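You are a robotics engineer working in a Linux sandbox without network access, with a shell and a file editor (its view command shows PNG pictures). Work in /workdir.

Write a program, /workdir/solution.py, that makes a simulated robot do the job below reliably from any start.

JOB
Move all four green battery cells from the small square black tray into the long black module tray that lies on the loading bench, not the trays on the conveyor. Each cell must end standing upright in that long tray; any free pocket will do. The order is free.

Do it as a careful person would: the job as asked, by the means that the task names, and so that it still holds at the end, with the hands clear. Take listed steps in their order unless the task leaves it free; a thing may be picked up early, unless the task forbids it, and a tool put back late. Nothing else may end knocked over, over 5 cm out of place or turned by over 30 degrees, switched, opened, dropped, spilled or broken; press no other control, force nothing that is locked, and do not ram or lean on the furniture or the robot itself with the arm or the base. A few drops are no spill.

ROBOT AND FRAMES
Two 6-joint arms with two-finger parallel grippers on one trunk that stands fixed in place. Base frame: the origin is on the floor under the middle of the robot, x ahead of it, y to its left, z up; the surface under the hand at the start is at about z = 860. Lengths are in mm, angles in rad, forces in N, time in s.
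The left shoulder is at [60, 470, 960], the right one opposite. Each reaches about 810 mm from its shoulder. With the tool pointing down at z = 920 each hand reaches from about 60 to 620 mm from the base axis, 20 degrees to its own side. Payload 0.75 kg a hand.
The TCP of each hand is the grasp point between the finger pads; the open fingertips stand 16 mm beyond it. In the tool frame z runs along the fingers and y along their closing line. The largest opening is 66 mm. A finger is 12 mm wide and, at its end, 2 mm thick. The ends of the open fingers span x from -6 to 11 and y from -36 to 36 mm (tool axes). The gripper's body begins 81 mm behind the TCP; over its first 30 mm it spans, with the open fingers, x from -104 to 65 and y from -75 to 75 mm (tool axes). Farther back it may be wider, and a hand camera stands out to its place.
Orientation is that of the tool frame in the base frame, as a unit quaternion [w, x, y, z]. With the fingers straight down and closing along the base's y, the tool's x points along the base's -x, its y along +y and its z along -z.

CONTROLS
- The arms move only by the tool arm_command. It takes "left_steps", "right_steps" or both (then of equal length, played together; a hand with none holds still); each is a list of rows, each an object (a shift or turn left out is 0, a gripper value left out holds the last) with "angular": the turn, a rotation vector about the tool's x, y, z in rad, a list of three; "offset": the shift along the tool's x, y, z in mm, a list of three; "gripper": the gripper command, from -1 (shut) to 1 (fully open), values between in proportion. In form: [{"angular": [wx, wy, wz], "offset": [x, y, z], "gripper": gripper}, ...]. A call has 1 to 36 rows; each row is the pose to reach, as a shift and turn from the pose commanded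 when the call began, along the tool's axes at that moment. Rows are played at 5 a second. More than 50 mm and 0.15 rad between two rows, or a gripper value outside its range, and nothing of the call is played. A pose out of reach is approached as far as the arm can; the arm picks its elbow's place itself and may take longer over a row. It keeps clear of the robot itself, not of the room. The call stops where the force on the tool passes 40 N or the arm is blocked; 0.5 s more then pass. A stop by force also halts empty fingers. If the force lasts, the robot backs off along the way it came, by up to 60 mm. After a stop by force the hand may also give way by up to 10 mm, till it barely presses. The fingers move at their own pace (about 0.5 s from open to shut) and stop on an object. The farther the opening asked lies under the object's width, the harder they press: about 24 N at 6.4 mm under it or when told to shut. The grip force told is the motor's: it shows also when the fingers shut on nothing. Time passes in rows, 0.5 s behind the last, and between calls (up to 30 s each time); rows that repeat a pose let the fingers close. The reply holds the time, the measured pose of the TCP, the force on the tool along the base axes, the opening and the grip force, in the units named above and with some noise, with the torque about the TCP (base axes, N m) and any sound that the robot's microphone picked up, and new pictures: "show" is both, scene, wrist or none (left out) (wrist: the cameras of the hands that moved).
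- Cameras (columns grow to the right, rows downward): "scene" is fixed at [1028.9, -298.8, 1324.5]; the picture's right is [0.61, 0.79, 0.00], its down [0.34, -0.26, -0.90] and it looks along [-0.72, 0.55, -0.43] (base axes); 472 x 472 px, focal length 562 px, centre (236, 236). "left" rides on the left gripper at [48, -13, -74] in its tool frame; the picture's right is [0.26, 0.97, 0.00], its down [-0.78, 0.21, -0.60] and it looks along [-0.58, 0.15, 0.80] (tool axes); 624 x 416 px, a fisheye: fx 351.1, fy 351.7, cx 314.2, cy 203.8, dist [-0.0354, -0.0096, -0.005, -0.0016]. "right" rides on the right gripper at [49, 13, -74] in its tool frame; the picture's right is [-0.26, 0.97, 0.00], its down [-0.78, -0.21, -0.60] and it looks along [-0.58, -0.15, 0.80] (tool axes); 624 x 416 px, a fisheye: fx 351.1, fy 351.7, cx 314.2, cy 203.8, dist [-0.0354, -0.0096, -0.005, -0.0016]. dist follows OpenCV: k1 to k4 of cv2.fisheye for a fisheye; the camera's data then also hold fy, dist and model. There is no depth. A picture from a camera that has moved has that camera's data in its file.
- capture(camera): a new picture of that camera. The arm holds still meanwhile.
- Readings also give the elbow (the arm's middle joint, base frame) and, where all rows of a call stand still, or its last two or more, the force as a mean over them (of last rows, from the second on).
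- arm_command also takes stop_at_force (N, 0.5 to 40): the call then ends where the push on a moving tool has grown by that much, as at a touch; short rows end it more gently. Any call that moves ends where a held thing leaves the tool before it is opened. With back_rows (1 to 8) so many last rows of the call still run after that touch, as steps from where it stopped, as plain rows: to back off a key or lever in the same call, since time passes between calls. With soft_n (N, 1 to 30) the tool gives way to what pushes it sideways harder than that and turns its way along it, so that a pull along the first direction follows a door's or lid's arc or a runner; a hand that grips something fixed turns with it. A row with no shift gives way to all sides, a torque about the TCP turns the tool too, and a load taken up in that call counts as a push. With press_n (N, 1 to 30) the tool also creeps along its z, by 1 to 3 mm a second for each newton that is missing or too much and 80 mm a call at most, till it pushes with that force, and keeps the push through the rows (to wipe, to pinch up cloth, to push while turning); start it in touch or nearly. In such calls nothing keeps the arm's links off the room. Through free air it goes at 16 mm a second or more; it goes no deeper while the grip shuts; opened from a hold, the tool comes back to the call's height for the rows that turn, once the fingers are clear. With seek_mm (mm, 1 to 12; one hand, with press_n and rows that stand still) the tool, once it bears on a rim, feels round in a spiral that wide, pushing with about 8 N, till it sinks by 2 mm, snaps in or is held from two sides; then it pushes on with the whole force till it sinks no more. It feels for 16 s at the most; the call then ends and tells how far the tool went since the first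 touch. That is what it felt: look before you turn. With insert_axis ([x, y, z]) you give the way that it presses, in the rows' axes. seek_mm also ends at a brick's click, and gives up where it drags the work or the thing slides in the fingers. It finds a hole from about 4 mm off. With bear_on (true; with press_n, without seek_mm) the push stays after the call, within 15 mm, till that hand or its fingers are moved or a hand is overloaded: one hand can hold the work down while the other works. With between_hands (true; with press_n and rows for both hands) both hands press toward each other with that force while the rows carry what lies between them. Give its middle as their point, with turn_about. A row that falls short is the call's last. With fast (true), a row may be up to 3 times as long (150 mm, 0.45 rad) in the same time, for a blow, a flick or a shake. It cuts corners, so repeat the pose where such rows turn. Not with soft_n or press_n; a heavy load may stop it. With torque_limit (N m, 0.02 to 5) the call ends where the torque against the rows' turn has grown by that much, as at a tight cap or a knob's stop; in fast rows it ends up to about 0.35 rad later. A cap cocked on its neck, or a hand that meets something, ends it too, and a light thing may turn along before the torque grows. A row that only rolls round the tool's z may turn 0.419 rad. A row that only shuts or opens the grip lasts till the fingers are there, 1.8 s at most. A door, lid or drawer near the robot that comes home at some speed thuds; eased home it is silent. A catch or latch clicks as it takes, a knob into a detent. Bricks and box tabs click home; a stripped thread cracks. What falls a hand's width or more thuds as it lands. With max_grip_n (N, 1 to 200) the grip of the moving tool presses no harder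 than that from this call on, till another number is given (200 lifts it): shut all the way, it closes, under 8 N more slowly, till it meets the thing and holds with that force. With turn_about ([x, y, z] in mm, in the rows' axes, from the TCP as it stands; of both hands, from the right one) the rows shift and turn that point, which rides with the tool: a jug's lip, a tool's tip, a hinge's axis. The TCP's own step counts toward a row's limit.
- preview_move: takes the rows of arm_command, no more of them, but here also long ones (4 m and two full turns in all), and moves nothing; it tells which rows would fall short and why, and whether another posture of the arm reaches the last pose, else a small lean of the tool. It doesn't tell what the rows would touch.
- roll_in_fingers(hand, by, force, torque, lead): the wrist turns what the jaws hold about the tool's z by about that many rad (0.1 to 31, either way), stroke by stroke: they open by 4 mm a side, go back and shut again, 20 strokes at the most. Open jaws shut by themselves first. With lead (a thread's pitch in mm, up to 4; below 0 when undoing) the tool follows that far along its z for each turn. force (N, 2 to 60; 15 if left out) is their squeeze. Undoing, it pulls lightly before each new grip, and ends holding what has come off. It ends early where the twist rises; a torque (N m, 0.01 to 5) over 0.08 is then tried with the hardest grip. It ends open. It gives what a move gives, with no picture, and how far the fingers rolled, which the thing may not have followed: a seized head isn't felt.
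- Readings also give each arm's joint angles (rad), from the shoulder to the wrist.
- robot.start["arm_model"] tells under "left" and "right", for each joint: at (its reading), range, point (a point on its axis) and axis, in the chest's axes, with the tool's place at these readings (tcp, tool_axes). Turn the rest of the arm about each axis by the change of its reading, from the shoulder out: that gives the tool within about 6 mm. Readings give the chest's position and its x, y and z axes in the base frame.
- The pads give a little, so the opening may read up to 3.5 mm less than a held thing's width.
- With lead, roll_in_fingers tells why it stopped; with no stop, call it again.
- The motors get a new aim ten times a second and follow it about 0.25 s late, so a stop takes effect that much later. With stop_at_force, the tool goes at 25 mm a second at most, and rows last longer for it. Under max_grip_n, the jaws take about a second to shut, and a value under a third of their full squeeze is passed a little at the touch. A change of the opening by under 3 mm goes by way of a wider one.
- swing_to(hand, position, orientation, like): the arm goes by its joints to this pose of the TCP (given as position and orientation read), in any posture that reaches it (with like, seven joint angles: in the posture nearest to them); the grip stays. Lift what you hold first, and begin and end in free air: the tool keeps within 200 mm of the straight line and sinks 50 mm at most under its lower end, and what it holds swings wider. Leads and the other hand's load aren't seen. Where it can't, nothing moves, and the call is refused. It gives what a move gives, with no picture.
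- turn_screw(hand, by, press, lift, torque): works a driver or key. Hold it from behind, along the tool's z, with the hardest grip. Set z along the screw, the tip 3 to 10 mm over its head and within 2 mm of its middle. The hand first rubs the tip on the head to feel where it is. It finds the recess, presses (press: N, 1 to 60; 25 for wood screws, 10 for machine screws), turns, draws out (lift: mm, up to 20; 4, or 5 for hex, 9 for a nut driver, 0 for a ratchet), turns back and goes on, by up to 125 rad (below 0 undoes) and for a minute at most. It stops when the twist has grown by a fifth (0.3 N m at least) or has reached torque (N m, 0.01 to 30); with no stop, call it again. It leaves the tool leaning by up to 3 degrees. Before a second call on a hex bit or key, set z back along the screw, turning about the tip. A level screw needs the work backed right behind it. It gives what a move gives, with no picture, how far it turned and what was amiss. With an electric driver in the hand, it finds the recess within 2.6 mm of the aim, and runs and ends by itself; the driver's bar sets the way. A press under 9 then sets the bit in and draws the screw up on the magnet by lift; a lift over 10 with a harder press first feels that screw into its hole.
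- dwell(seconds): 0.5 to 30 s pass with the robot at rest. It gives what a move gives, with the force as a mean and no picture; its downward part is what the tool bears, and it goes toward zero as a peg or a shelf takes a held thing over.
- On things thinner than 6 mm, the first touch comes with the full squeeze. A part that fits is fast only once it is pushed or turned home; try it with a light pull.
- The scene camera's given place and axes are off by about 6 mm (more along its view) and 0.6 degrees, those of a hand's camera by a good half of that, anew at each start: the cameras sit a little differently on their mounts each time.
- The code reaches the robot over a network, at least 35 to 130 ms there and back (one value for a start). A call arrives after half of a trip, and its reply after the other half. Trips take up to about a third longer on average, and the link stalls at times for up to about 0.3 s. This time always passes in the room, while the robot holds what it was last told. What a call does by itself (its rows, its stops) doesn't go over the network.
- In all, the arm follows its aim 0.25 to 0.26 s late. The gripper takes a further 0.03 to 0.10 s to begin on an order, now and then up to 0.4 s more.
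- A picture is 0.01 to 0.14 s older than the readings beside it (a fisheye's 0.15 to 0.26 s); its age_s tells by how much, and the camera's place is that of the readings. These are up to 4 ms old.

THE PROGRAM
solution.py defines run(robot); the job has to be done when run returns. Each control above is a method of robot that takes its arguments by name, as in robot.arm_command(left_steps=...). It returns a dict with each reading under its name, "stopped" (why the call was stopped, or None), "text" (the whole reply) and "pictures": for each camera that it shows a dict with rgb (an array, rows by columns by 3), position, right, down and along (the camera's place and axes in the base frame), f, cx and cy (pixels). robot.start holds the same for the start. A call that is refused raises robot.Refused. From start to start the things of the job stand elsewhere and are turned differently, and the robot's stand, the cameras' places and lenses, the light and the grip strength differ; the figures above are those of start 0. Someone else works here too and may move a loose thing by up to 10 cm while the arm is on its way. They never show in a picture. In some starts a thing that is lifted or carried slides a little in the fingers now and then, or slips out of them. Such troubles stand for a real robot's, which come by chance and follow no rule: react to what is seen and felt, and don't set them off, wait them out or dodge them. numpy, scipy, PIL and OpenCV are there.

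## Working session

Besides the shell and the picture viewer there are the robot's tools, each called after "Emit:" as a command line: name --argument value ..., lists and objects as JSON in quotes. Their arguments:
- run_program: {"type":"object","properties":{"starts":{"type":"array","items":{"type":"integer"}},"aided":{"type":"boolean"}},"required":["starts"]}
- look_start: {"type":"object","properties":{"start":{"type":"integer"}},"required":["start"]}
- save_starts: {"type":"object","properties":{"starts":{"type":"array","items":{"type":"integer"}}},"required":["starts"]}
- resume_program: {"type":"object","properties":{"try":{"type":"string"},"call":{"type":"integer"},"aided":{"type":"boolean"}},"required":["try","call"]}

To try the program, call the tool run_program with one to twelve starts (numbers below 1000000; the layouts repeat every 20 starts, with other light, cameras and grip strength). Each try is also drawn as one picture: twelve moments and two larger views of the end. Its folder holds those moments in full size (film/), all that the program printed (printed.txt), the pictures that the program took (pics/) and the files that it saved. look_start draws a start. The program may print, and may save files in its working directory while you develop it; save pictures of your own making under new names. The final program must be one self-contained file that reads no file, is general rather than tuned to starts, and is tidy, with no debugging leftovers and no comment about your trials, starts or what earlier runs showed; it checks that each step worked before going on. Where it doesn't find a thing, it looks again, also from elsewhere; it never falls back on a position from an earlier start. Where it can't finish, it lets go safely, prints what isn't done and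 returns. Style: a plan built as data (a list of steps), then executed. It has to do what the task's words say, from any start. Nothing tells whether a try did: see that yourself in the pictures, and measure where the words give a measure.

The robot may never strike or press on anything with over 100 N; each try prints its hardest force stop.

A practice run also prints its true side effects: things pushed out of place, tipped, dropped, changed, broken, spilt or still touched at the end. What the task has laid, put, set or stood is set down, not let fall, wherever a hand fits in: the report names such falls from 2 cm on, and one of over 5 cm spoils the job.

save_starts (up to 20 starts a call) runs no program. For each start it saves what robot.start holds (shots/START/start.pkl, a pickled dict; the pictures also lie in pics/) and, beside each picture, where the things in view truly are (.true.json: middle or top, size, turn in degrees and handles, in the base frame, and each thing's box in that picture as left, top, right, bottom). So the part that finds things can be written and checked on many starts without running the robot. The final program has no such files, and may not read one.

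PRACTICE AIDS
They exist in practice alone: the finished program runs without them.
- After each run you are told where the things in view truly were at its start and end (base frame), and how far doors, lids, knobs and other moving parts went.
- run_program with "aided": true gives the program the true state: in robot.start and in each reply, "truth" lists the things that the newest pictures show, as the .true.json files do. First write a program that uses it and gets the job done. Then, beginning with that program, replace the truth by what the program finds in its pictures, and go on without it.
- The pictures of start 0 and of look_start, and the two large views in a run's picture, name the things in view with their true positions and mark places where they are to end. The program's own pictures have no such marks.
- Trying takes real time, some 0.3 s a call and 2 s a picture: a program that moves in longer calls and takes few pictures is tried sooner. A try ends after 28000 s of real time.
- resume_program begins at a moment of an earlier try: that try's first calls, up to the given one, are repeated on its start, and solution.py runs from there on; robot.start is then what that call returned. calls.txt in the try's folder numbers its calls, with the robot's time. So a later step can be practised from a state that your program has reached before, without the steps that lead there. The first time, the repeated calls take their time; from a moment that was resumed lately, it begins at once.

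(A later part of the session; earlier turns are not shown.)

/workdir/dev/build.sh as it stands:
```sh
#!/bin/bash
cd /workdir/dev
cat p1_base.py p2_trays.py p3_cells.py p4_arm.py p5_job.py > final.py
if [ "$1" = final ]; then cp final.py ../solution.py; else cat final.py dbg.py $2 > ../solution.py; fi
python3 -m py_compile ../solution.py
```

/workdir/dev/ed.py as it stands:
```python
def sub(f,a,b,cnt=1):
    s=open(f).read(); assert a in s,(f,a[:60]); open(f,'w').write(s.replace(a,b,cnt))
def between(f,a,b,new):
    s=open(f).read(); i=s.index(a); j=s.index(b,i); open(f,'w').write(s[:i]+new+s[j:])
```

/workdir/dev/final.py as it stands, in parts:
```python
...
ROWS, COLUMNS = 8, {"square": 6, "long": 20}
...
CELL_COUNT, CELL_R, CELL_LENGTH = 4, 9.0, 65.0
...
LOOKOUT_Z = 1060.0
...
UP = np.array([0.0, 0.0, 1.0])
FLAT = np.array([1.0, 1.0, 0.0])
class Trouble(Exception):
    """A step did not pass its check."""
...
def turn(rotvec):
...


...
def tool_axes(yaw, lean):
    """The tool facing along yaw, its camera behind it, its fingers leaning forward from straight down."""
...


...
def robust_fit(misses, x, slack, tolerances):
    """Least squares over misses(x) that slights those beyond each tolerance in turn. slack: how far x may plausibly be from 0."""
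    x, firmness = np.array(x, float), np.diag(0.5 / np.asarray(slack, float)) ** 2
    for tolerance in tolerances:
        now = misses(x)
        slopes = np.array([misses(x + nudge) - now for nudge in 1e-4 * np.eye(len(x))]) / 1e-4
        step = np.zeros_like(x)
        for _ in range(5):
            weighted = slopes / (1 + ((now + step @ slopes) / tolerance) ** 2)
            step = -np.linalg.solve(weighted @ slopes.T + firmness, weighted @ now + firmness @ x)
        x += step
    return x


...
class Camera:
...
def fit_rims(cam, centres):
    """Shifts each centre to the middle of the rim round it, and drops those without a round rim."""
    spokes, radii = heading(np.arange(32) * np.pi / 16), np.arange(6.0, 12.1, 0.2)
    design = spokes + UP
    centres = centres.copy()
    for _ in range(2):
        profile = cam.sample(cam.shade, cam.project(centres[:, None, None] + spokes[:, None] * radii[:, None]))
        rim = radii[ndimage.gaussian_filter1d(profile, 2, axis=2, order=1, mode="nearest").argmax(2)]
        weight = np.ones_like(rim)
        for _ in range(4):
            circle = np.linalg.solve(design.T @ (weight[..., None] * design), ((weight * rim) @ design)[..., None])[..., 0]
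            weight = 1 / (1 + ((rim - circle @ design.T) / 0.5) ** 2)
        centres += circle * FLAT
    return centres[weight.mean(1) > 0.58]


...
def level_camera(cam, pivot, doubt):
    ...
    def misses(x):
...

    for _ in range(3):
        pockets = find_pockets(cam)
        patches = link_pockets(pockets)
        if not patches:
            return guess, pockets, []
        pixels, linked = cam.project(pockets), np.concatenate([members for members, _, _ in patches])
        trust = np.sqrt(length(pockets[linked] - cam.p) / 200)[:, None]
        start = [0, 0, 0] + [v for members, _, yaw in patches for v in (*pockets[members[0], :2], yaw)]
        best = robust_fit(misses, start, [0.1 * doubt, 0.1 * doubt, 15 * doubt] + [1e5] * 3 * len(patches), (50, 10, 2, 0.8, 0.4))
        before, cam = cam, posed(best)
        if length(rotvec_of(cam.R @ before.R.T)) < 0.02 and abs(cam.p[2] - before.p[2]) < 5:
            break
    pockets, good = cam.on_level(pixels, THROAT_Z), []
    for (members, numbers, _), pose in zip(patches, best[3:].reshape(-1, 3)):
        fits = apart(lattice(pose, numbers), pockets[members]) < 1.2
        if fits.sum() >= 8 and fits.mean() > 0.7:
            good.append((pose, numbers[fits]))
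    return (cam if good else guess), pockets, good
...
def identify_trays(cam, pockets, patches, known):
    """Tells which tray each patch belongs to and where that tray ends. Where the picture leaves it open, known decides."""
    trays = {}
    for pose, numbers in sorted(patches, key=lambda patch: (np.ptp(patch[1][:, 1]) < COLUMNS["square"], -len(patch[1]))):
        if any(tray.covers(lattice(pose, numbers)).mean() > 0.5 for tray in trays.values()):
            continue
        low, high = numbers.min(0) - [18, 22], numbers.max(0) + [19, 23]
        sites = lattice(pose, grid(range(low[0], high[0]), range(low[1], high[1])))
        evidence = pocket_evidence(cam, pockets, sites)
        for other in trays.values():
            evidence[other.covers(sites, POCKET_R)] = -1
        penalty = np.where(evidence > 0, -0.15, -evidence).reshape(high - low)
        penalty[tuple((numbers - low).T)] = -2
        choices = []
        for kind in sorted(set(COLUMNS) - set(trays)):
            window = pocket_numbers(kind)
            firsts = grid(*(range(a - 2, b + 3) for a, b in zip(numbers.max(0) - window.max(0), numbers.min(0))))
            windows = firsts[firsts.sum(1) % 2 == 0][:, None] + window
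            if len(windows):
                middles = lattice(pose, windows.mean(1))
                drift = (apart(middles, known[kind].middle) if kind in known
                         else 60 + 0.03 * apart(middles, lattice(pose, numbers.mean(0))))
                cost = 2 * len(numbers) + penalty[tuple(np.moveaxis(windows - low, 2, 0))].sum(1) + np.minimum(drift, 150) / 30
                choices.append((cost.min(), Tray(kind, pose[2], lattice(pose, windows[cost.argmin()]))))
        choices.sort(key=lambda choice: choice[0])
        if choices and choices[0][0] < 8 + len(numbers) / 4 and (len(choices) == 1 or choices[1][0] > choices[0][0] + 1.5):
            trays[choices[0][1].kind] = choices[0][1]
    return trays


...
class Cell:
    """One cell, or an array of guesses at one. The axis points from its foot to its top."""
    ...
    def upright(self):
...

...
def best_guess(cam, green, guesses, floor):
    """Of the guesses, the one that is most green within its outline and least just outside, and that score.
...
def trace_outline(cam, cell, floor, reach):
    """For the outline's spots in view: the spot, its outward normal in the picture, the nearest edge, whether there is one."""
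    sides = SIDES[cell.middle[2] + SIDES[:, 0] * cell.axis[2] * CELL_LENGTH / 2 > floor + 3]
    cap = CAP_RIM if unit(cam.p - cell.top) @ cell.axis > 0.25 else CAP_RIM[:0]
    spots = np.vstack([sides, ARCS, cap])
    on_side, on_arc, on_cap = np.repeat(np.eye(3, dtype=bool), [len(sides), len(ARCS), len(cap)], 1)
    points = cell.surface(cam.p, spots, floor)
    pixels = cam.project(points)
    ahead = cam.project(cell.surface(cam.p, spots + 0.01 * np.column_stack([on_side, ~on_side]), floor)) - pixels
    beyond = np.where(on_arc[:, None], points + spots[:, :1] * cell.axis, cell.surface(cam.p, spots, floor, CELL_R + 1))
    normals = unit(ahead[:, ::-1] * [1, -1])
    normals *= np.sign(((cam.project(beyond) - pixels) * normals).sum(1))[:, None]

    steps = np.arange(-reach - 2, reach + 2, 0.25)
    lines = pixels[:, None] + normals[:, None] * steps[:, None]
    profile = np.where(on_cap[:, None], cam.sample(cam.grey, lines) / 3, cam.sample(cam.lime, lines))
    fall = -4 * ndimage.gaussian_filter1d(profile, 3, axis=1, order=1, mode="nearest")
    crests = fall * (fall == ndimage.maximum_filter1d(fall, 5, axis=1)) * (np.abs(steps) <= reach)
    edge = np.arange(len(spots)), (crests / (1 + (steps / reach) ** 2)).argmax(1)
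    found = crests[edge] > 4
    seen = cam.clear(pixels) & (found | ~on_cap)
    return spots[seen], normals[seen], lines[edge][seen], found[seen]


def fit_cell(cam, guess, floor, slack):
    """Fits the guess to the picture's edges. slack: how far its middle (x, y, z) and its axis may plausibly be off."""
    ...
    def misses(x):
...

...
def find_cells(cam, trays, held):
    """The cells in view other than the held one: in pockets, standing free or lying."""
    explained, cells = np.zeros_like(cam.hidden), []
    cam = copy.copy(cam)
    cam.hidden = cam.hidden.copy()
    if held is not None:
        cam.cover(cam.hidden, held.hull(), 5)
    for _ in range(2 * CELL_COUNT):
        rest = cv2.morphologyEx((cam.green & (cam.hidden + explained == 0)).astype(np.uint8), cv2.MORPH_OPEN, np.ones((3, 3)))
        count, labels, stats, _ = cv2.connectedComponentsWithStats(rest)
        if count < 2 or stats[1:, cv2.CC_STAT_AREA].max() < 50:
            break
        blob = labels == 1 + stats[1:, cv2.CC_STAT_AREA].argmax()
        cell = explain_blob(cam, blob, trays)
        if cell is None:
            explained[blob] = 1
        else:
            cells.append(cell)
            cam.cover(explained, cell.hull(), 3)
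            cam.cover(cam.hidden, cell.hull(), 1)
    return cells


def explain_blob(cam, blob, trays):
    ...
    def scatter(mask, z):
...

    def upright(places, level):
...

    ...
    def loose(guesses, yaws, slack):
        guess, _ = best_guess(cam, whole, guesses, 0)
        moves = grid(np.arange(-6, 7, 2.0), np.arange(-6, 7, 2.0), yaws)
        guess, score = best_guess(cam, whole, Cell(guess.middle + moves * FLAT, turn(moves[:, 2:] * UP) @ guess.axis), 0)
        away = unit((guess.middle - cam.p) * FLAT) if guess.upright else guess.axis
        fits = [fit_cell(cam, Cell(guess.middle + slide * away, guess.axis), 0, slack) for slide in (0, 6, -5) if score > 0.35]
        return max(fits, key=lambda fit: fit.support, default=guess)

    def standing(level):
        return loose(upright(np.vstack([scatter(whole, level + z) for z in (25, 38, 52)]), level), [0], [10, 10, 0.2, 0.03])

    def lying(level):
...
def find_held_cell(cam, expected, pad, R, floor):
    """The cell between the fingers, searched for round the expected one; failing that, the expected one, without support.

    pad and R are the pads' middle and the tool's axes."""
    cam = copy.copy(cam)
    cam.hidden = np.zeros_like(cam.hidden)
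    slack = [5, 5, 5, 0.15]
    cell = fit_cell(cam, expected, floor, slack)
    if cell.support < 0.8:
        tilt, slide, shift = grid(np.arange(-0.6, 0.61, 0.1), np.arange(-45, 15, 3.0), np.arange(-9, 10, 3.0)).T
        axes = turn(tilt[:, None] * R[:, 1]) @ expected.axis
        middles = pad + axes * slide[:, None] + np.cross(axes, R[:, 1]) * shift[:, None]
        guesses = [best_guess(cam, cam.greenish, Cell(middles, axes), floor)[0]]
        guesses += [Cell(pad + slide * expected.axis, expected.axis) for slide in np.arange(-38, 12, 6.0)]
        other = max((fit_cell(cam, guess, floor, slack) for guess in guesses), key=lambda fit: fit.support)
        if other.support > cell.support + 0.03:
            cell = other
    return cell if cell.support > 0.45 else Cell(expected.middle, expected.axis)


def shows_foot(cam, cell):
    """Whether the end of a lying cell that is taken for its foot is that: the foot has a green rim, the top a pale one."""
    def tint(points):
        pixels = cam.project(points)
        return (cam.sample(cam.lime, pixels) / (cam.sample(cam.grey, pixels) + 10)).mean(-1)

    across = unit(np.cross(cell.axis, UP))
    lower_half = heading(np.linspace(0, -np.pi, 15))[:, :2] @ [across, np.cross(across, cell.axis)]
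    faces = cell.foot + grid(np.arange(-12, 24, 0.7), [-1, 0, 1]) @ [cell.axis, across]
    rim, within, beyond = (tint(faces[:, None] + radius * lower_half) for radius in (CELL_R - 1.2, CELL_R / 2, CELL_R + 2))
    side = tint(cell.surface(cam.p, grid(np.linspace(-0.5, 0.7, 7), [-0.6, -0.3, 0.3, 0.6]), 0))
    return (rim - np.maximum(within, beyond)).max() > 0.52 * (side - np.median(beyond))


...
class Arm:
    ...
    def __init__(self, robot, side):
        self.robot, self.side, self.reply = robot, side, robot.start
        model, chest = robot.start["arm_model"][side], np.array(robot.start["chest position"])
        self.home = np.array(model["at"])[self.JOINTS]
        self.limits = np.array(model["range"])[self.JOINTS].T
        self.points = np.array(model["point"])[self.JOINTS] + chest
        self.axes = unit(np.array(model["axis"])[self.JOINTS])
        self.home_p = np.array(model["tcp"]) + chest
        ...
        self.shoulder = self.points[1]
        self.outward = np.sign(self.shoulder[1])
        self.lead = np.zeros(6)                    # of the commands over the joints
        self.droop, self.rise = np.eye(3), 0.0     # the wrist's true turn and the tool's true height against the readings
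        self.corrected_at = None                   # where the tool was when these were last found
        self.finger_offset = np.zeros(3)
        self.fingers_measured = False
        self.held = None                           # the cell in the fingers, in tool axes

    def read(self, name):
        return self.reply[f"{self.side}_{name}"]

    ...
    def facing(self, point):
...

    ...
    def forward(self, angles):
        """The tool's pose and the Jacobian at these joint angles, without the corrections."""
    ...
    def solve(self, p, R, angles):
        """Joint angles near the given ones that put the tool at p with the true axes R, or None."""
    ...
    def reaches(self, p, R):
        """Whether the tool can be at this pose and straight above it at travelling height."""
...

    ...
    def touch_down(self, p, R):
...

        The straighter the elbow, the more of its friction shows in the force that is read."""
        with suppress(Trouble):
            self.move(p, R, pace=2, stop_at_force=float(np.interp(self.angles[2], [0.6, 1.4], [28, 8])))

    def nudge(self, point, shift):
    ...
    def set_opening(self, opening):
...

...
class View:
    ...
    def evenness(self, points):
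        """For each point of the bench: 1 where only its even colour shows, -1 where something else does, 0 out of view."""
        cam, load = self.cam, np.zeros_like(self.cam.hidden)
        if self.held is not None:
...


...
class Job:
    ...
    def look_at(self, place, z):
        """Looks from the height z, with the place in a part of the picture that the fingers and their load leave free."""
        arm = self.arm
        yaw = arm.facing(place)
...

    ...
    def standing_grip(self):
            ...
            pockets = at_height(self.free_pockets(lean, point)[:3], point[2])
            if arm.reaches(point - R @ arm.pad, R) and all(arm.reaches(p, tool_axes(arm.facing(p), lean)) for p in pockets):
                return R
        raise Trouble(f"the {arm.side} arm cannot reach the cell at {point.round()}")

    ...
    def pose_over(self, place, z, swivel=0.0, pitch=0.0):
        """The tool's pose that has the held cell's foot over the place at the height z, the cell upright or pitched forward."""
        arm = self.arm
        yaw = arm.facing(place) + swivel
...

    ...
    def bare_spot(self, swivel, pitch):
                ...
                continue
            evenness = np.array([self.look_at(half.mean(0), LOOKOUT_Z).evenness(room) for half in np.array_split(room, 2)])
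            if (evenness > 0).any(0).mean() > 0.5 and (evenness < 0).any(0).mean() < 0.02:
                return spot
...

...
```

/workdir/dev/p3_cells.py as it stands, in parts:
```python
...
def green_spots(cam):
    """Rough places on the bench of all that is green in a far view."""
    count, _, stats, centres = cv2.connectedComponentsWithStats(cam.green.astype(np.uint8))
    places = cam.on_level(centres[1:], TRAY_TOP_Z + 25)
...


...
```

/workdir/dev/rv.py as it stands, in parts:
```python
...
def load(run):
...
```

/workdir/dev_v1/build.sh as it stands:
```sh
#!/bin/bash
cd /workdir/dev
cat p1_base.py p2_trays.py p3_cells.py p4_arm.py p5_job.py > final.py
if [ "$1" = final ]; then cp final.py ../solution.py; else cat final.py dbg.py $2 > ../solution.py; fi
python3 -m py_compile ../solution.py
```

```bash
cd /workdir/runs; for d in 019_start18 019_start7 019_start16; do echo == $d; grep -v nudge $d/trace.txt | grep -A42 -m1 "TEST SHIFT long" | cut -c1-170 | grep -v "^  move"; done
```

```text
== 019_start18
TEST SHIFT long [82.7 23.4  0. ]
EXECUTE
CARRY
!! TROUBLE no free pocket of the long tray is in sight and reach
PLAN
EXECUTE
LIFT
  look #68 r 90 {'long': [555.0, -34.0], 'square': [349.0, -42.0]} rise 1.5 [ 0.2 -0.1  0. ] held [-0.  -0.4  1.8] [-6.9  0.4] 0.83
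EXECUTE
CARRY
  look #70 r 67 {'long': [552.0, -39.0]} rise 1.8 [ 0.7 -0.2  0. ] held [-0.4 -0.2  2.5] [-7.1  0.2] 0.72
    cells [ 522.  -225.5  898.5] 1.00/0.62;
EXECUTE
INSERT
  look #73 r 51 {'long': [554.0, -38.0]} rise 1.1 [0.3 0.1 0.1] held [-0.4 -0.3  2.3] [-7.2  0.2] 0.77
    foot [-1.9  1.5 28.2]
    cells [ 524.8 -223.7  898.5] 1.00/0.73;
  look #75 r 44 {'long': [555.0, -38.0]} rise 1.2 [0.2 0.1 0.1] held [-0.3 -0.3  2.1] [-7.1  0.2] 0.82
    foot [-0.3 -0.3 12. ]
  look #92 r 30 {'long': [555.0, -38.0]} rise 1.3 [0.2 0.3 0.1] held [-0.7 -0.2  2.3] [-6.6  0.4] 0.77
    foot [  0.2  -0.6 -13.7]
EXECUTE
RELEASE
  look #96 r 74 {'long': [554.0, -37.0], 'square': [348.0, -45.0]} rise 1.8 [ 0.6 -0.   0.1]
    cells [ 532.  -149.7  898.5] 1.00/0.63; [ 524.3 -223.1  898.5] 1.00/0.79; [402.6  19.2 898.5] 1.00/0.80;
PLAN
SURVEY
  look #100 r 153 {'long': [557.0, -31.0], 'square': [351.0, -40.0]} rise 2.5 [ 0.2 -0.2  0.1]
    cells [407.   23.3 898.5] 1.00/0.63; [ 536.4 -143.8  898.5] 1.00/0.78; [ 528.7 -218.   898.5] 1.00/0.82; [282.5  20.  898.5] 1.00/0.72;
TEST SHIFT square [63.5 32.4  0. ]
EXECUTE
FIND [346.1  52.4 898.5]
  fingers left [ 1.6 -0.2 -0.4]
== 019_start7
TEST SHIFT long [ 25.8 -96.5   0. ]
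EXECUTE
CARRY
!! TROUBLE no free pocket of the long tray is in sight and reach
PLAN
EXECUTE
LIFT
  look #65 l 74 {'long': [663.0, 24.0], 'square': [415.0, 119.0]} rise 4.1 [-1.  -0.2 -0. ] held [ 0.7 -0.2  1.9] [-14.3  -0.4] 0.81
EXECUTE
CARRY
!! TROUBLE no free pocket of the long tray is in sight and reach
PLAN
EXECUTE
LIFT
  look #66 l 73 {'long': [663.0, 24.0], 'square': [415.0, 119.0]} rise 4.2 [-0.9 -0.2 -0. ] held [ 0.9 -0.5  2.2] [-14.4  -0.4] 0.81
TEST SHIFT long [ 58.9 -72.8   0. ]
EXECUTE
CARRY
!! TROUBLE no free pocket of the long tray is in sight and reach
PLAN
EXECUTE
LIFT
  look #67 l 74 {'long': [615.0, 419.0], 'square': [664.0, -50.0]} rise 4.4 [-1.  -0.2 -0. ] held [ 1.  -0.5  2.1] [-14.4  -0.5] 0.83
EXECUTE
SET_DOWN
  look #69 l 57 {} rise 4.6 [-1.1 -0.2 -0. ] held [-0.1  0.2  3.5] [-15.   -0.3] 0.84
  look #71 l 14 {'long': [619.0, 415.0]} rise 5.2 [-1.1 -0.2 -0. ] held [-0.4  0.2  3.7] [-15.1  -0.3] 0.86
  look #73 l 38 {'long': [619.0, 317.0]} rise 4.9 [-1.2 -0.3 -0. ] held [-0.3 -0.1  3.3] [-14.8  -0.4] 0.86
  look #75 l 1 {} rise 4.9 [-1.2 -0.3 -0. ] held [-0.8  0.   3.3] [-15.   -0.5] 0.81
  look #77 l 46 {'long': [617.0, 316.0]} rise 6.0 [-0.8 -0.   0. ] held [ 0.5 -0.3  2.2] [-14.3  -0.7] 0.73
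  look #79 l 44 {'long': [618.0, 267.0]} rise 5.9 [-1.2 -0.1 -0. ] held [0.2 0.1 3.4] [-14.9  -0.5] 0.86
  look #81 l 36 {'long': [619.0, 267.0]} rise 5.5 [-1.2 -0.2 -0. ] held [0.1 0.1 3.3] [-15.   -0.4] 0.86
  look #83 l 0 {} rise 5.5 [-1.2 -0.2 -0. ] held [-0.6  0.2  3.7] [-15.1  -0.4] 0.83
== 019_start16
TEST SHIFT long [68.1 28.8  0. ]
EXECUTE
CARRY
!! TROUBLE no free pocket of the long tray is in sight and reach
PLAN
EXECUTE
LIFT
  look #61 l 68 {'long': [615.0, 51.0], 'square': [406.0, 63.0]} rise -3.2 [ 4.   0.2 -0. ] held [-0.6  0.3  1.2] [-14.6  -0.7] 0.81
EXECUTE
CARRY
  look #63 l 66 {'long': [612.0, 59.0]} rise -1.6 [3.8 0.3 0. ] held [-1.8  0.8  3.4] [-16.6  -0.1] 0.73
    cells [549.7 246.7 898.5] 1.00/0.72;
EXECUTE
INSERT
  look #66 l 55 {'long': [611.0, 55.0]} rise -2.8 [ 4.   0.3 -0. ] held [-0.3 -0.   1. ] [-14.7  -0.5] 0.77
    foot [-0.3 -1.9 38.2]
    cells [553.3 243.3 898.5] 1.00/0.81;
  look #68 l 37 {'long': [611.0, 55.0]} rise -2.8 [ 3.9  0.4 -0. ] held [-0.1  0.2  0.7] [-14.6  -0.3] 0.85
    foot [-2.1 -0.6  7.7]
  look #80 l 22 {'long': [610.0, 54.0]} rise -2.7 [ 3.9  0.3 -0. ] held [-0.2  0.1  1.2] [-14.5  -0.4] 0.81
    foot [  0.1   1.  -14.1]
EXECUTE
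RELEASE
  look #84 l 80 {'long': [614.0, 57.0], 'square': [405.0, 65.0]} rise -2.4 [ 3.9  0.3 -0. ]
    cells [560.7 170.2 898.5] 1.00/0.74; [552.  244.1 898.5] 1.00/0.82; [450.2   2.9 898.5] 1.00/0.85;
PLAN
SURVEY
  look #88 l 123 {'long': [618.0, 58.0], 'square': [409.0, 60.0]} rise -1.8 [ 3.5  0.2 -0. ]
    cells [455.6  -1.2 898.5] 1.00/0.81; [561.3 169.2 898.5] 1.00/0.87; [550.5 243.3 898.5] 1.00/0.86; [332.3  -2.4 898.5] 1.00/0.79;
TEST SHIFT square [-79.6 -55.9   0. ]
EXECUTE
FIND [376.  -57.1 898.5]
  look #91 l 76 {'long': [619.0, 51.0], 'square': [410.0, 58.0]} rise -2.8 [ 3.7  0.1 -0. ]
    cells [332.   -2.6 898.5] 1.00/0.76; [455.9  -4.2 898.5] 1.00/0.74; [566.  164.4 898.5] 1.00/0.75;
EXECUTE
```

```bash
cd /workdir/dev; cp final.py final_before_tidy.py; python3 - <<'EOF'
from ed import *
sub('p1_base.py','''    """Least squares over misses(x) that slights those beyond each tolerance in turn. slack: how far x may plausibly be from 0."""
''','''    """Least squares over misses(x) that slights those beyond each tolerance in turn.

    slack tells how far x may plausibly be from 0."""
''')
sub('p2_trays.py','''            circle = np.linalg.solve(design.T @ (weight[..., None] * design), ((weight * rim) @ design)[..., None])[..., 0]
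''','''            normal = design.T @ (weight[..., None] * design)
            circle = np.linalg.solve(normal, ((weight * rim) @ design)[..., None])[..., 0]
''')
sub('p2_trays.py','''        best = robust_fit(misses, start, [0.1 * doubt, 0.1 * doubt, 15 * doubt] + [1e5] * 3 * len(patches), (50, 10, 2, 0.8, 0.4))
''','''        slack = [0.1 * doubt, 0.1 * doubt, 15 * doubt] + [1e5] * 3 * len(patches)
        best = robust_fit(misses, start, slack, (50, 10, 2, 0.8, 0.4))
''')
sub('p2_trays.py','''    """Tells which tray each patch belongs to and where that tray ends. Where the picture leaves it open, known decides."""
    trays = {}
    for pose, numbers in sorted(patches, key=lambda patch: (np.ptp(patch[1][:, 1]) < COLUMNS["square"], -len(patch[1]))):
''','''    """Tells which tray each patch belongs to and where that tray ends.

    Where the picture leaves it open, the trays known from earlier pictures decide."""
    def plainest_first(patch):
        return np.ptp(patch[1][:, 1]) < COLUMNS["square"], -len(patch[1])

    trays = {}
    for pose, numbers in sorted(patches, key=plainest_first):
''')
sub('p2_trays.py','''                cost = 2 * len(numbers) + penalty[tuple(np.moveaxis(windows - low, 2, 0))].sum(1) + np.minimum(drift, 150) / 30
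''','''                mismatch = 2 * len(numbers) + penalty[tuple(np.moveaxis(windows - low, 2, 0))].sum(1)
                cost = mismatch + np.minimum(drift, 150) / 30
''')
sub('p2_trays.py','''        choices.sort(key=lambda choice: choice[0])
        if choices and choices[0][0] < 8 + len(numbers) / 4 and (len(choices) == 1 or choices[1][0] > choices[0][0] + 1.5):
            trays[choices[0][1].kind] = choices[0][1]
''','''        choices.sort(key=lambda choice: choice[0])
        (least, tray), (rival, _) = (choices + [(np.inf, None)] * 2)[:2]
        if least < 8 + len(numbers) / 4 and rival > least + 1.5:
            trays[tray.kind] = tray
''')
sub('p3_cells.py','''    """For the outline's spots in view: the spot, its outward normal in the picture, the nearest edge, whether there is one."""
''','''    """For each spot of the outline that is in view:
    the spot, its outward normal in the picture, the nearest edge and whether there is one."""
''')
sub('p3_cells.py','''        rest = cv2.morphologyEx((cam.green & (cam.hidden + explained == 0)).astype(np.uint8), cv2.MORPH_OPEN, np.ones((3, 3)))
''','''        rest = (cam.green & (cam.hidden + explained == 0)).astype(np.uint8)
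        rest = cv2.morphologyEx(rest, cv2.MORPH_OPEN, np.ones((3, 3)))
''')
sub('p3_cells.py','''        guess, score = best_guess(cam, whole, Cell(guess.middle + moves * FLAT, turn(moves[:, 2:] * UP) @ guess.axis), 0)
''','''        nearby = Cell(guess.middle + moves * FLAT, turn(moves[:, 2:] * UP) @ guess.axis)
        guess, score = best_guess(cam, whole, nearby, 0)
        if score <= 0.35:
            return guess
''')
sub('p3_cells.py','''        fits = [fit_cell(cam, Cell(guess.middle + slide * away, guess.axis), 0, slack) for slide in (0, 6, -5) if score > 0.35]
        return max(fits, key=lambda fit: fit.support, default=guess)
''','''        fits = [fit_cell(cam, Cell(guess.middle + slide * away, guess.axis), 0, slack) for slide in (0, 6, -5)]
        return max(fits, key=lambda fit: fit.support)
''')
sub('p3_cells.py','''        return loose(upright(np.vstack([scatter(whole, level + z) for z in (25, 38, 52)]), level), [0], [10, 10, 0.2, 0.03])
''','''        places = np.vstack([scatter(whole, level + z) for z in (25, 38, 52)])
        return loose(upright(places, level), [0], [10, 10, 0.2, 0.03])
''')
sub('p3_cells.py','''    """The cell between the fingers, searched for round the expected one; failing that, the expected one, without support.

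    pad and R are the pads' middle and the tool's axes."""
''','''    """The cell between the fingers, searched for round the expected one; failing that, the expected one.

    pad and R are the pads' middle and the tool's axes."""
''')
sub('p3_cells.py','''    """Whether the end of a lying cell that is taken for its foot is that: the foot has a green rim, the top a pale one."""
''','''    """Whether the end taken for a lying cell's foot is that: the foot has a green rim, the top a pale one."""
''')
sub('p3_cells.py','''    rim, within, beyond = (tint(faces[:, None] + radius * lower_half) for radius in (CELL_R - 1.2, CELL_R / 2, CELL_R + 2))
''','''    radii = CELL_R - 1.2, CELL_R / 2, CELL_R + 2
    rim, within, beyond = (tint(faces[:, None] + radius * lower_half) for radius in radii)
''')
sub('p4_arm.py','''        self.lead = np.zeros(6)                    # of the commands over the joints
        self.droop, self.rise = np.eye(3), 0.0     # the wrist's true turn and the tool's true height against the readings
        self.corrected_at = None                   # where the tool was when these were last found
        self.finger_offset = np.zeros(3)
        self.fingers_measured = False
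        self.held = None                           # the cell in the fingers, in tool axes
''','''        self.lead = np.zeros(6)   # of the commands over the joints
        self.droop = np.eye(3)    # the wrist's true turn against the readings
        self.rise = 0.0           # the tool's true height against the readings
        self.corrected_at = None  # where the tool was when these two were last found
        self.held = None          # the cell in the fingers, in tool axes
        self.finger_offset = np.zeros(3)
        self.fingers_measured = False
''')
sub('p4_arm.py','''        """For each point of the bench: 1 where only its even colour shows, -1 where something else does, 0 out of view."""
''','''        """For each point of the bench: 1 where only its even colour shows, -1 where something else does, 0 unseen."""
''')
sub('p5_job.py','''        """Looks from the height z, with the place in a part of the picture that the fingers and their load leave free."""
''','''        """Looks from the height z, with the place in a part of the picture that fingers and load leave free."""
''')
sub('p5_job.py','''            if arm.reaches(point - R @ arm.pad, R) and all(arm.reaches(p, tool_axes(arm.facing(p), lean)) for p in pockets):
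''','''            poses = [(point - R @ arm.pad, R)] + [(p, tool_axes(arm.facing(p), lean)) for p in pockets]
            if all(arm.reaches(*pose) for pose in poses):
''')
sub('p5_job.py','''        """The tool's pose that has the held cell's foot over the place at the height z, the cell upright or pitched forward."""
''','''        """The tool's pose that has the held cell's foot over the place at the height z, upright or pitched forward."""
''')
sub('p5_job.py','''            evenness = np.array([self.look_at(half.mean(0), LOOKOUT_Z).evenness(room) for half in np.array_split(room, 2)])
''','''            views = (self.look_at(half.mean(0), LOOKOUT_Z) for half in np.array_split(room, 2))
            evenness = np.array([view.evenness(room) for view in views])
''')
sub('p5_job.py','''        with suppress(Trouble):
            arm.set_opening(0)
''','''        with suppress(Trouble):  # a stop does no harm if the fingers hold the cell all the same
            arm.set_opening(0)
''')
EOF
./build.sh final; awk 'length>120 {print FILENAME": "FNR": "length}' ../solution.py; python3 -m pyflakes ../solution.py 2>&1 | head; grep -n -i "open(\|truth\|debug\|trial\|start [0-9]\|pickle\|print(" ../solution.py; wc -l ../solution.py; sed -n '/^def explain_blob/,/^def find_held_cell/p' ../solution.py
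```

```text
python3.13: No module named pyflakes
1032:                print(trouble)
1364:            print(f"Trouble: {trouble}")
1388:            print(f"All {CELL_COUNT} cells stand in the long tray.")
1390:            print(f"Not done: only {self.placed} of the {CELL_COUNT} cells were last seen standing in the long tray.")
1394 ../solution.py
def explain_blob(cam, blob, trays):
    """The cell that best accounts for a green blob, or None."""
    def scatter(mask, z):
        pixels = np.argwhere(mask)[:, ::-1]
        return cam.on_level(pixels[np.linspace(0, len(pixels) - 1, 70).astype(int)], z)

    def upright(places, level):
        return Cell(at_height(places, level + CELL_LENGTH / 2), np.tile(UP, (len(places), 1)))

    def socketed(places):
        guess, score = best_guess(cam, blob, upright(places, FLOOR_Z), HIDDEN_Z)
        return fit_cell(cam, guess, HIDDEN_Z, [10, 10, 0.05, 0.01]) if score > 0.35 else guess

    def loose(guesses, yaws, slack):
        guess, _ = best_guess(cam, whole, guesses, 0)
        moves = grid(np.arange(-6, 7, 2.0), np.arange(-6, 7, 2.0), yaws)
        nearby = Cell(guess.middle + moves * FLAT, turn(moves[:, 2:] * UP) @ guess.axis)
        guess, score = best_guess(cam, whole, nearby, 0)
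        if score <= 0.35:
            return guess
        away = unit((guess.middle - cam.p) * FLAT) if guess.upright else guess.axis
        fits = [fit_cell(cam, Cell(guess.middle + slide * away, guess.axis), 0, slack) for slide in (0, 6, -5)]
        return max(fits, key=lambda fit: fit.support)

    def standing(level):
        places = np.vstack([scatter(whole, level + z) for z in (25, 38, 52)])
        return loose(upright(places, level), [0], [10, 10, 0.2, 0.03])

    def lying(level):
        middles = scatter(whole, level + CELL_R)
        axes = heading(bearing(middles.mean(0) - cam.p) + np.linspace(-1.47, 1.47, 15))
        guesses = Cell(np.repeat(middles, len(axes), 0), np.tile(axes, (len(middles), 1)))
        return loose(guesses, np.linspace(-0.2, 0.2, 7), [10, 10, 5, 0.15])

    if apart(scatter(blob, TRAY_TOP_Z), cam.p).min() > 3.0 * (cam.p[2] - TRAY_TOP_Z):
        return None
    seated = []
    for tray in trays.values():
        cell = socketed(tray.pockets)
        if cell.support > 0.3 and apart(tray.nearest(cell.foot), cell.foot) < 3.5:
            if cell.support > 0.55:
                return cell
            seated.append(cell)
    sunk = socketed(np.vstack([scatter(blob, FLOOR_Z + z) for z in (25, 38, 52)]))
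    whole = ndimage.binary_propagation(blob, mask=cam.greenish)
    on_bench = [cell for cell in (standing(BENCH_Z), lying(BENCH_Z))
                if not any(tray.covers(cell.middle) for tray in trays.values())]
    best = max([sunk, standing(TRAY_TOP_Z), lying(TRAY_TOP_Z), *on_bench],
               key=lambda cell: cell.support + 0.05 * (cell is sunk))
    if best.support <= (0.45 if best is sunk else 0.57):
        return None
    over_pocket = (cell for cell in seated if best.upright and apart(cell.foot, best.foot) < 5)
    return next(over_pocket, best)  # a cell that stands over a pocket can only be in it


def find_held_cell(cam, expected, pad, R, floor):
```

```bash
cd /workdir/dev; export OMP_NUM_THREADS=1 OPENBLAS_NUM_THREADS=1; python3 - <<'EOF'
import ast,re,collections
src=open('final.py').read(); t=ast.parse(src)
words=collections.Counter(re.findall(r'[A-Za-z_]\w*',src))
for n in ast.walk(t):
    if isinstance(n,(ast.FunctionDef,ast.ClassDef)) and words[n.name]<2: print('unused def',n.name)
    if isinstance(n,ast.FunctionDef):
        st={x.id for x in ast.walk(n) if isinstance(x,ast.Name) and isinstance(x.ctx,ast.Store)}|{a.arg for a in n.args.args}
        ld={x.id for x in ast.walk(n) if isinstance(x,ast.Name) and isinstance(x.ctx,ast.Load)}
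        if st-ld-{'_','self'}: print(n.name,'unused',st-ld-{'_','self'})
    if isinstance(n,(ast.Import,ast.ImportFrom)):
        for a in n.names:
            if words[a.asname or a.name]<2: print('unused import',a.name)
for n in t.body:
    if isinstance(n,ast.Assign):
        for x in ast.walk(n.targets[0]):
            if isinstance(x,ast.Name) and words[x.id]<2: print('unused const',x.id)
EOF
python3 rp2.py c.pkl 017 016; python3 -c "
import pickle,numpy as np
b,c=(np.array([l[2:] for l in pickle.load(open(f,'rb'))]) for f in ('b.pkl','c.pkl')); print(b.shape,c.shape,abs(b-c).max())"
cat > x_fail.py <<'EOF'

ROUNDS=2
def _ins(s): raise Trouble('test: no insertion')
Job.insert=_ins
EOF
./build.sh dbg x_fail.py
```

```text
green_spots unused {'count'}
socketed 971 near 495 support>0.7 819 mean 0.778
bench 45 near 43 support>0.7 44 mean 0.851
on top 20 near 16 support>0.7 17 mean 0.798
lying 314 near 226 support>0.7 308 mean 0.855
cpu 208.448300143
(1350, 6) (1350, 6) 0.0
```

Emit:
run_program --starts '[3,9]'

```text
start 3: the program ran to its end; ended at 87 s after 46 calls; force stops 0; side effects: none; picture: runs/020_start3/film.png
truly, at the start (base frame, mm): green battery cell middle [367.0, -33.0, 898.0], turned 180.0 degrees; module tray top [515.0, -94.0, 866.0], turned -180.0 degrees; green battery cell middle [243.0, -33.0, 898.0], turned 180.0 degrees; green battery cell middle [356.0, -155.0, 898.0], turned -180.0 degrees; green battery cell middle [233.0, -156.0, 898.0], turned 180.0 degrees; spare tray middle [310.0, -94.0, 870.0], turned 180.0 degrees; module tray middle [515.0, -94.0, 870.0], turned -180.0 degrees; kitchen scale tare button middle [709.0, 55.0, 879.0], slid to -0.0 (shut 0.0, open 2.0)
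truly, at the end (base frame, mm): green battery cell middle [365.0, -34.0, 898.0], turned -180.0 degrees; module tray top [515.0, -94.0, 866.0], turned -180.0 degrees; green battery cell middle [241.0, -35.0, 898.0], turned -180.0 degrees; green battery cell middle [355.0, -157.0, 898.0], turned -179.0 degrees; green battery cell middle [318.0, -471.0, 892.0], turned 38.0 degrees; charger start button middle [655.0, -416.0, 904.0], slid to -0.0 (shut 0.0, open 4.0); spare tray middle [308.0, -96.0, 870.0], turned -180.0 degrees; charger mode switch middle [712.0, -429.0, 912.0], turned to 0.0 degrees (shut -60.0, open 60.0)
truly, parts that move: kitchen scale tare button slides from 0 (shut) to 2 (open) mm: -0 at the start, -0 to -0 on the way, -0 at the end; charger start button slides from 0 (shut) to 4 (open) mm: -0 at the start, -0 to -0 on the way, -0 at the end; charger mode switch turns from -60 (shut) to 60 (open) degrees: 0 at the start, 0 to 0 on the way, 0 at the end; charger lid turns from 0 (shut) to 100 (open) degrees: 100 at the start, 100 to 100 on the way, 100 at the end; scan button slides from 0 (shut) to 4 (open) mm: -0 at the start, -0 to -0 on the way, -0 at the end; charger right contact pin slides from 0 (shut) to 4 (open) mm: -0 at the start, -0 to -0 on the way, -0 at the end; charger left contact pin slides from 0 (shut) to 4 (open) mm: -0 at the start, -0 to -0 on the way, -0 at the end
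Trouble: test: no insertion
Trouble: test: no insertion
Not done: only 0 of the 4 cells were last seen standing in the long tray.

start 9: the program ran to its end; ended at 85 s after 44 calls; force stops 0; side effects: none; picture: runs/020_start9/film.png
truly, at the start (base frame, mm): green battery cell middle [417.0, -70.0, 898.0], turned 180.0 degrees; module tray top [611.0, -67.0, 866.0], turned 180.0 degrees; green battery cell middle [293.0, -70.0, 898.0], turned 180.0 degrees; green battery cell middle [406.0, -193.0, 898.0], turned -180.0 degrees; green battery cell middle [282.0, -193.0, 898.0], turned 180.0 degrees; spare tray middle [360.0, -131.0, 870.0], turned 180.0 degrees; module tray middle [611.0, -67.0, 870.0], turned 180.0 degrees
truly, at the end (base frame, mm): green battery cell middle [417.0, -71.0, 898.0], turned 180.0 degrees; module tray top [611.0, -67.0, 866.0], turned 180.0 degrees; green battery cell middle [293.0, -70.0, 898.0], turned 179.0 degrees; green battery cell middle [320.0, -472.0, 892.0], turned 61.0 degrees; green battery cell middle [281.0, -193.0, 898.0], turned 180.0 degrees; spare tray middle [359.0, -132.0, 870.0], turned 180.0 degrees; charger start button middle [705.0, -466.0, 904.0], slid to -0.0 (shut 0.0, open 4.0)
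truly, parts that move: charger start button slides from 0 (shut) to 4 (open) mm: -0 at the start, -0 to -0 on the way, -0 at the end; kitchen scale tare button slides from 0 (shut) to 2 (open) mm: -0 at the start, -0 to -0 on the way, -0 at the end; scan button slides from 0 (shut) to 4 (open) mm: -0 at the start, -0 to -0 on the way, -0 at the end; charger mode switch turns from -60 (shut) to 60 (open) degrees: 0 at the start, 0 to 0 on the way, 0 at the end; charger lid turns from 0 (shut) to 100 (open) degrees: 100 at the start, 100 to 100 on the way, 100 at the end; charger left contact pin slides from 0 (shut) to 4 (open) mm: -0 at the start, -0 to -0 on the way, -0 at the end; charger right contact pin slides from 0 (shut) to 4 (open) mm: -0 at the start, -0 to -0 on the way, -0 at the end
Trouble: test: no insertion
Trouble: test: no insertion
Not done: only 0 of the 4 cells were last seen standing in the long tray.
```

```bash
cd /workdir/dev; python3 - <<'EOF'
from ed import *
sub('p3_cells.py','''    count, _, stats, centres = cv2.connectedComponentsWithStats(cam.green.astype(np.uint8))''','''    _, _, stats, centres = cv2.connectedComponentsWithStats(cam.green.astype(np.uint8))''')
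EOF
./build.sh final; tail -5 ../solution.py; md5sum ../solution.py
```

```text
            print(f"Not done: only {self.placed} of the {CELL_COUNT} cells were last seen standing in the long tray.")


def run(robot):
    Job(robot).run()
7ff0aa0931745614f23f638b20ffd36c  ../solution.py
```

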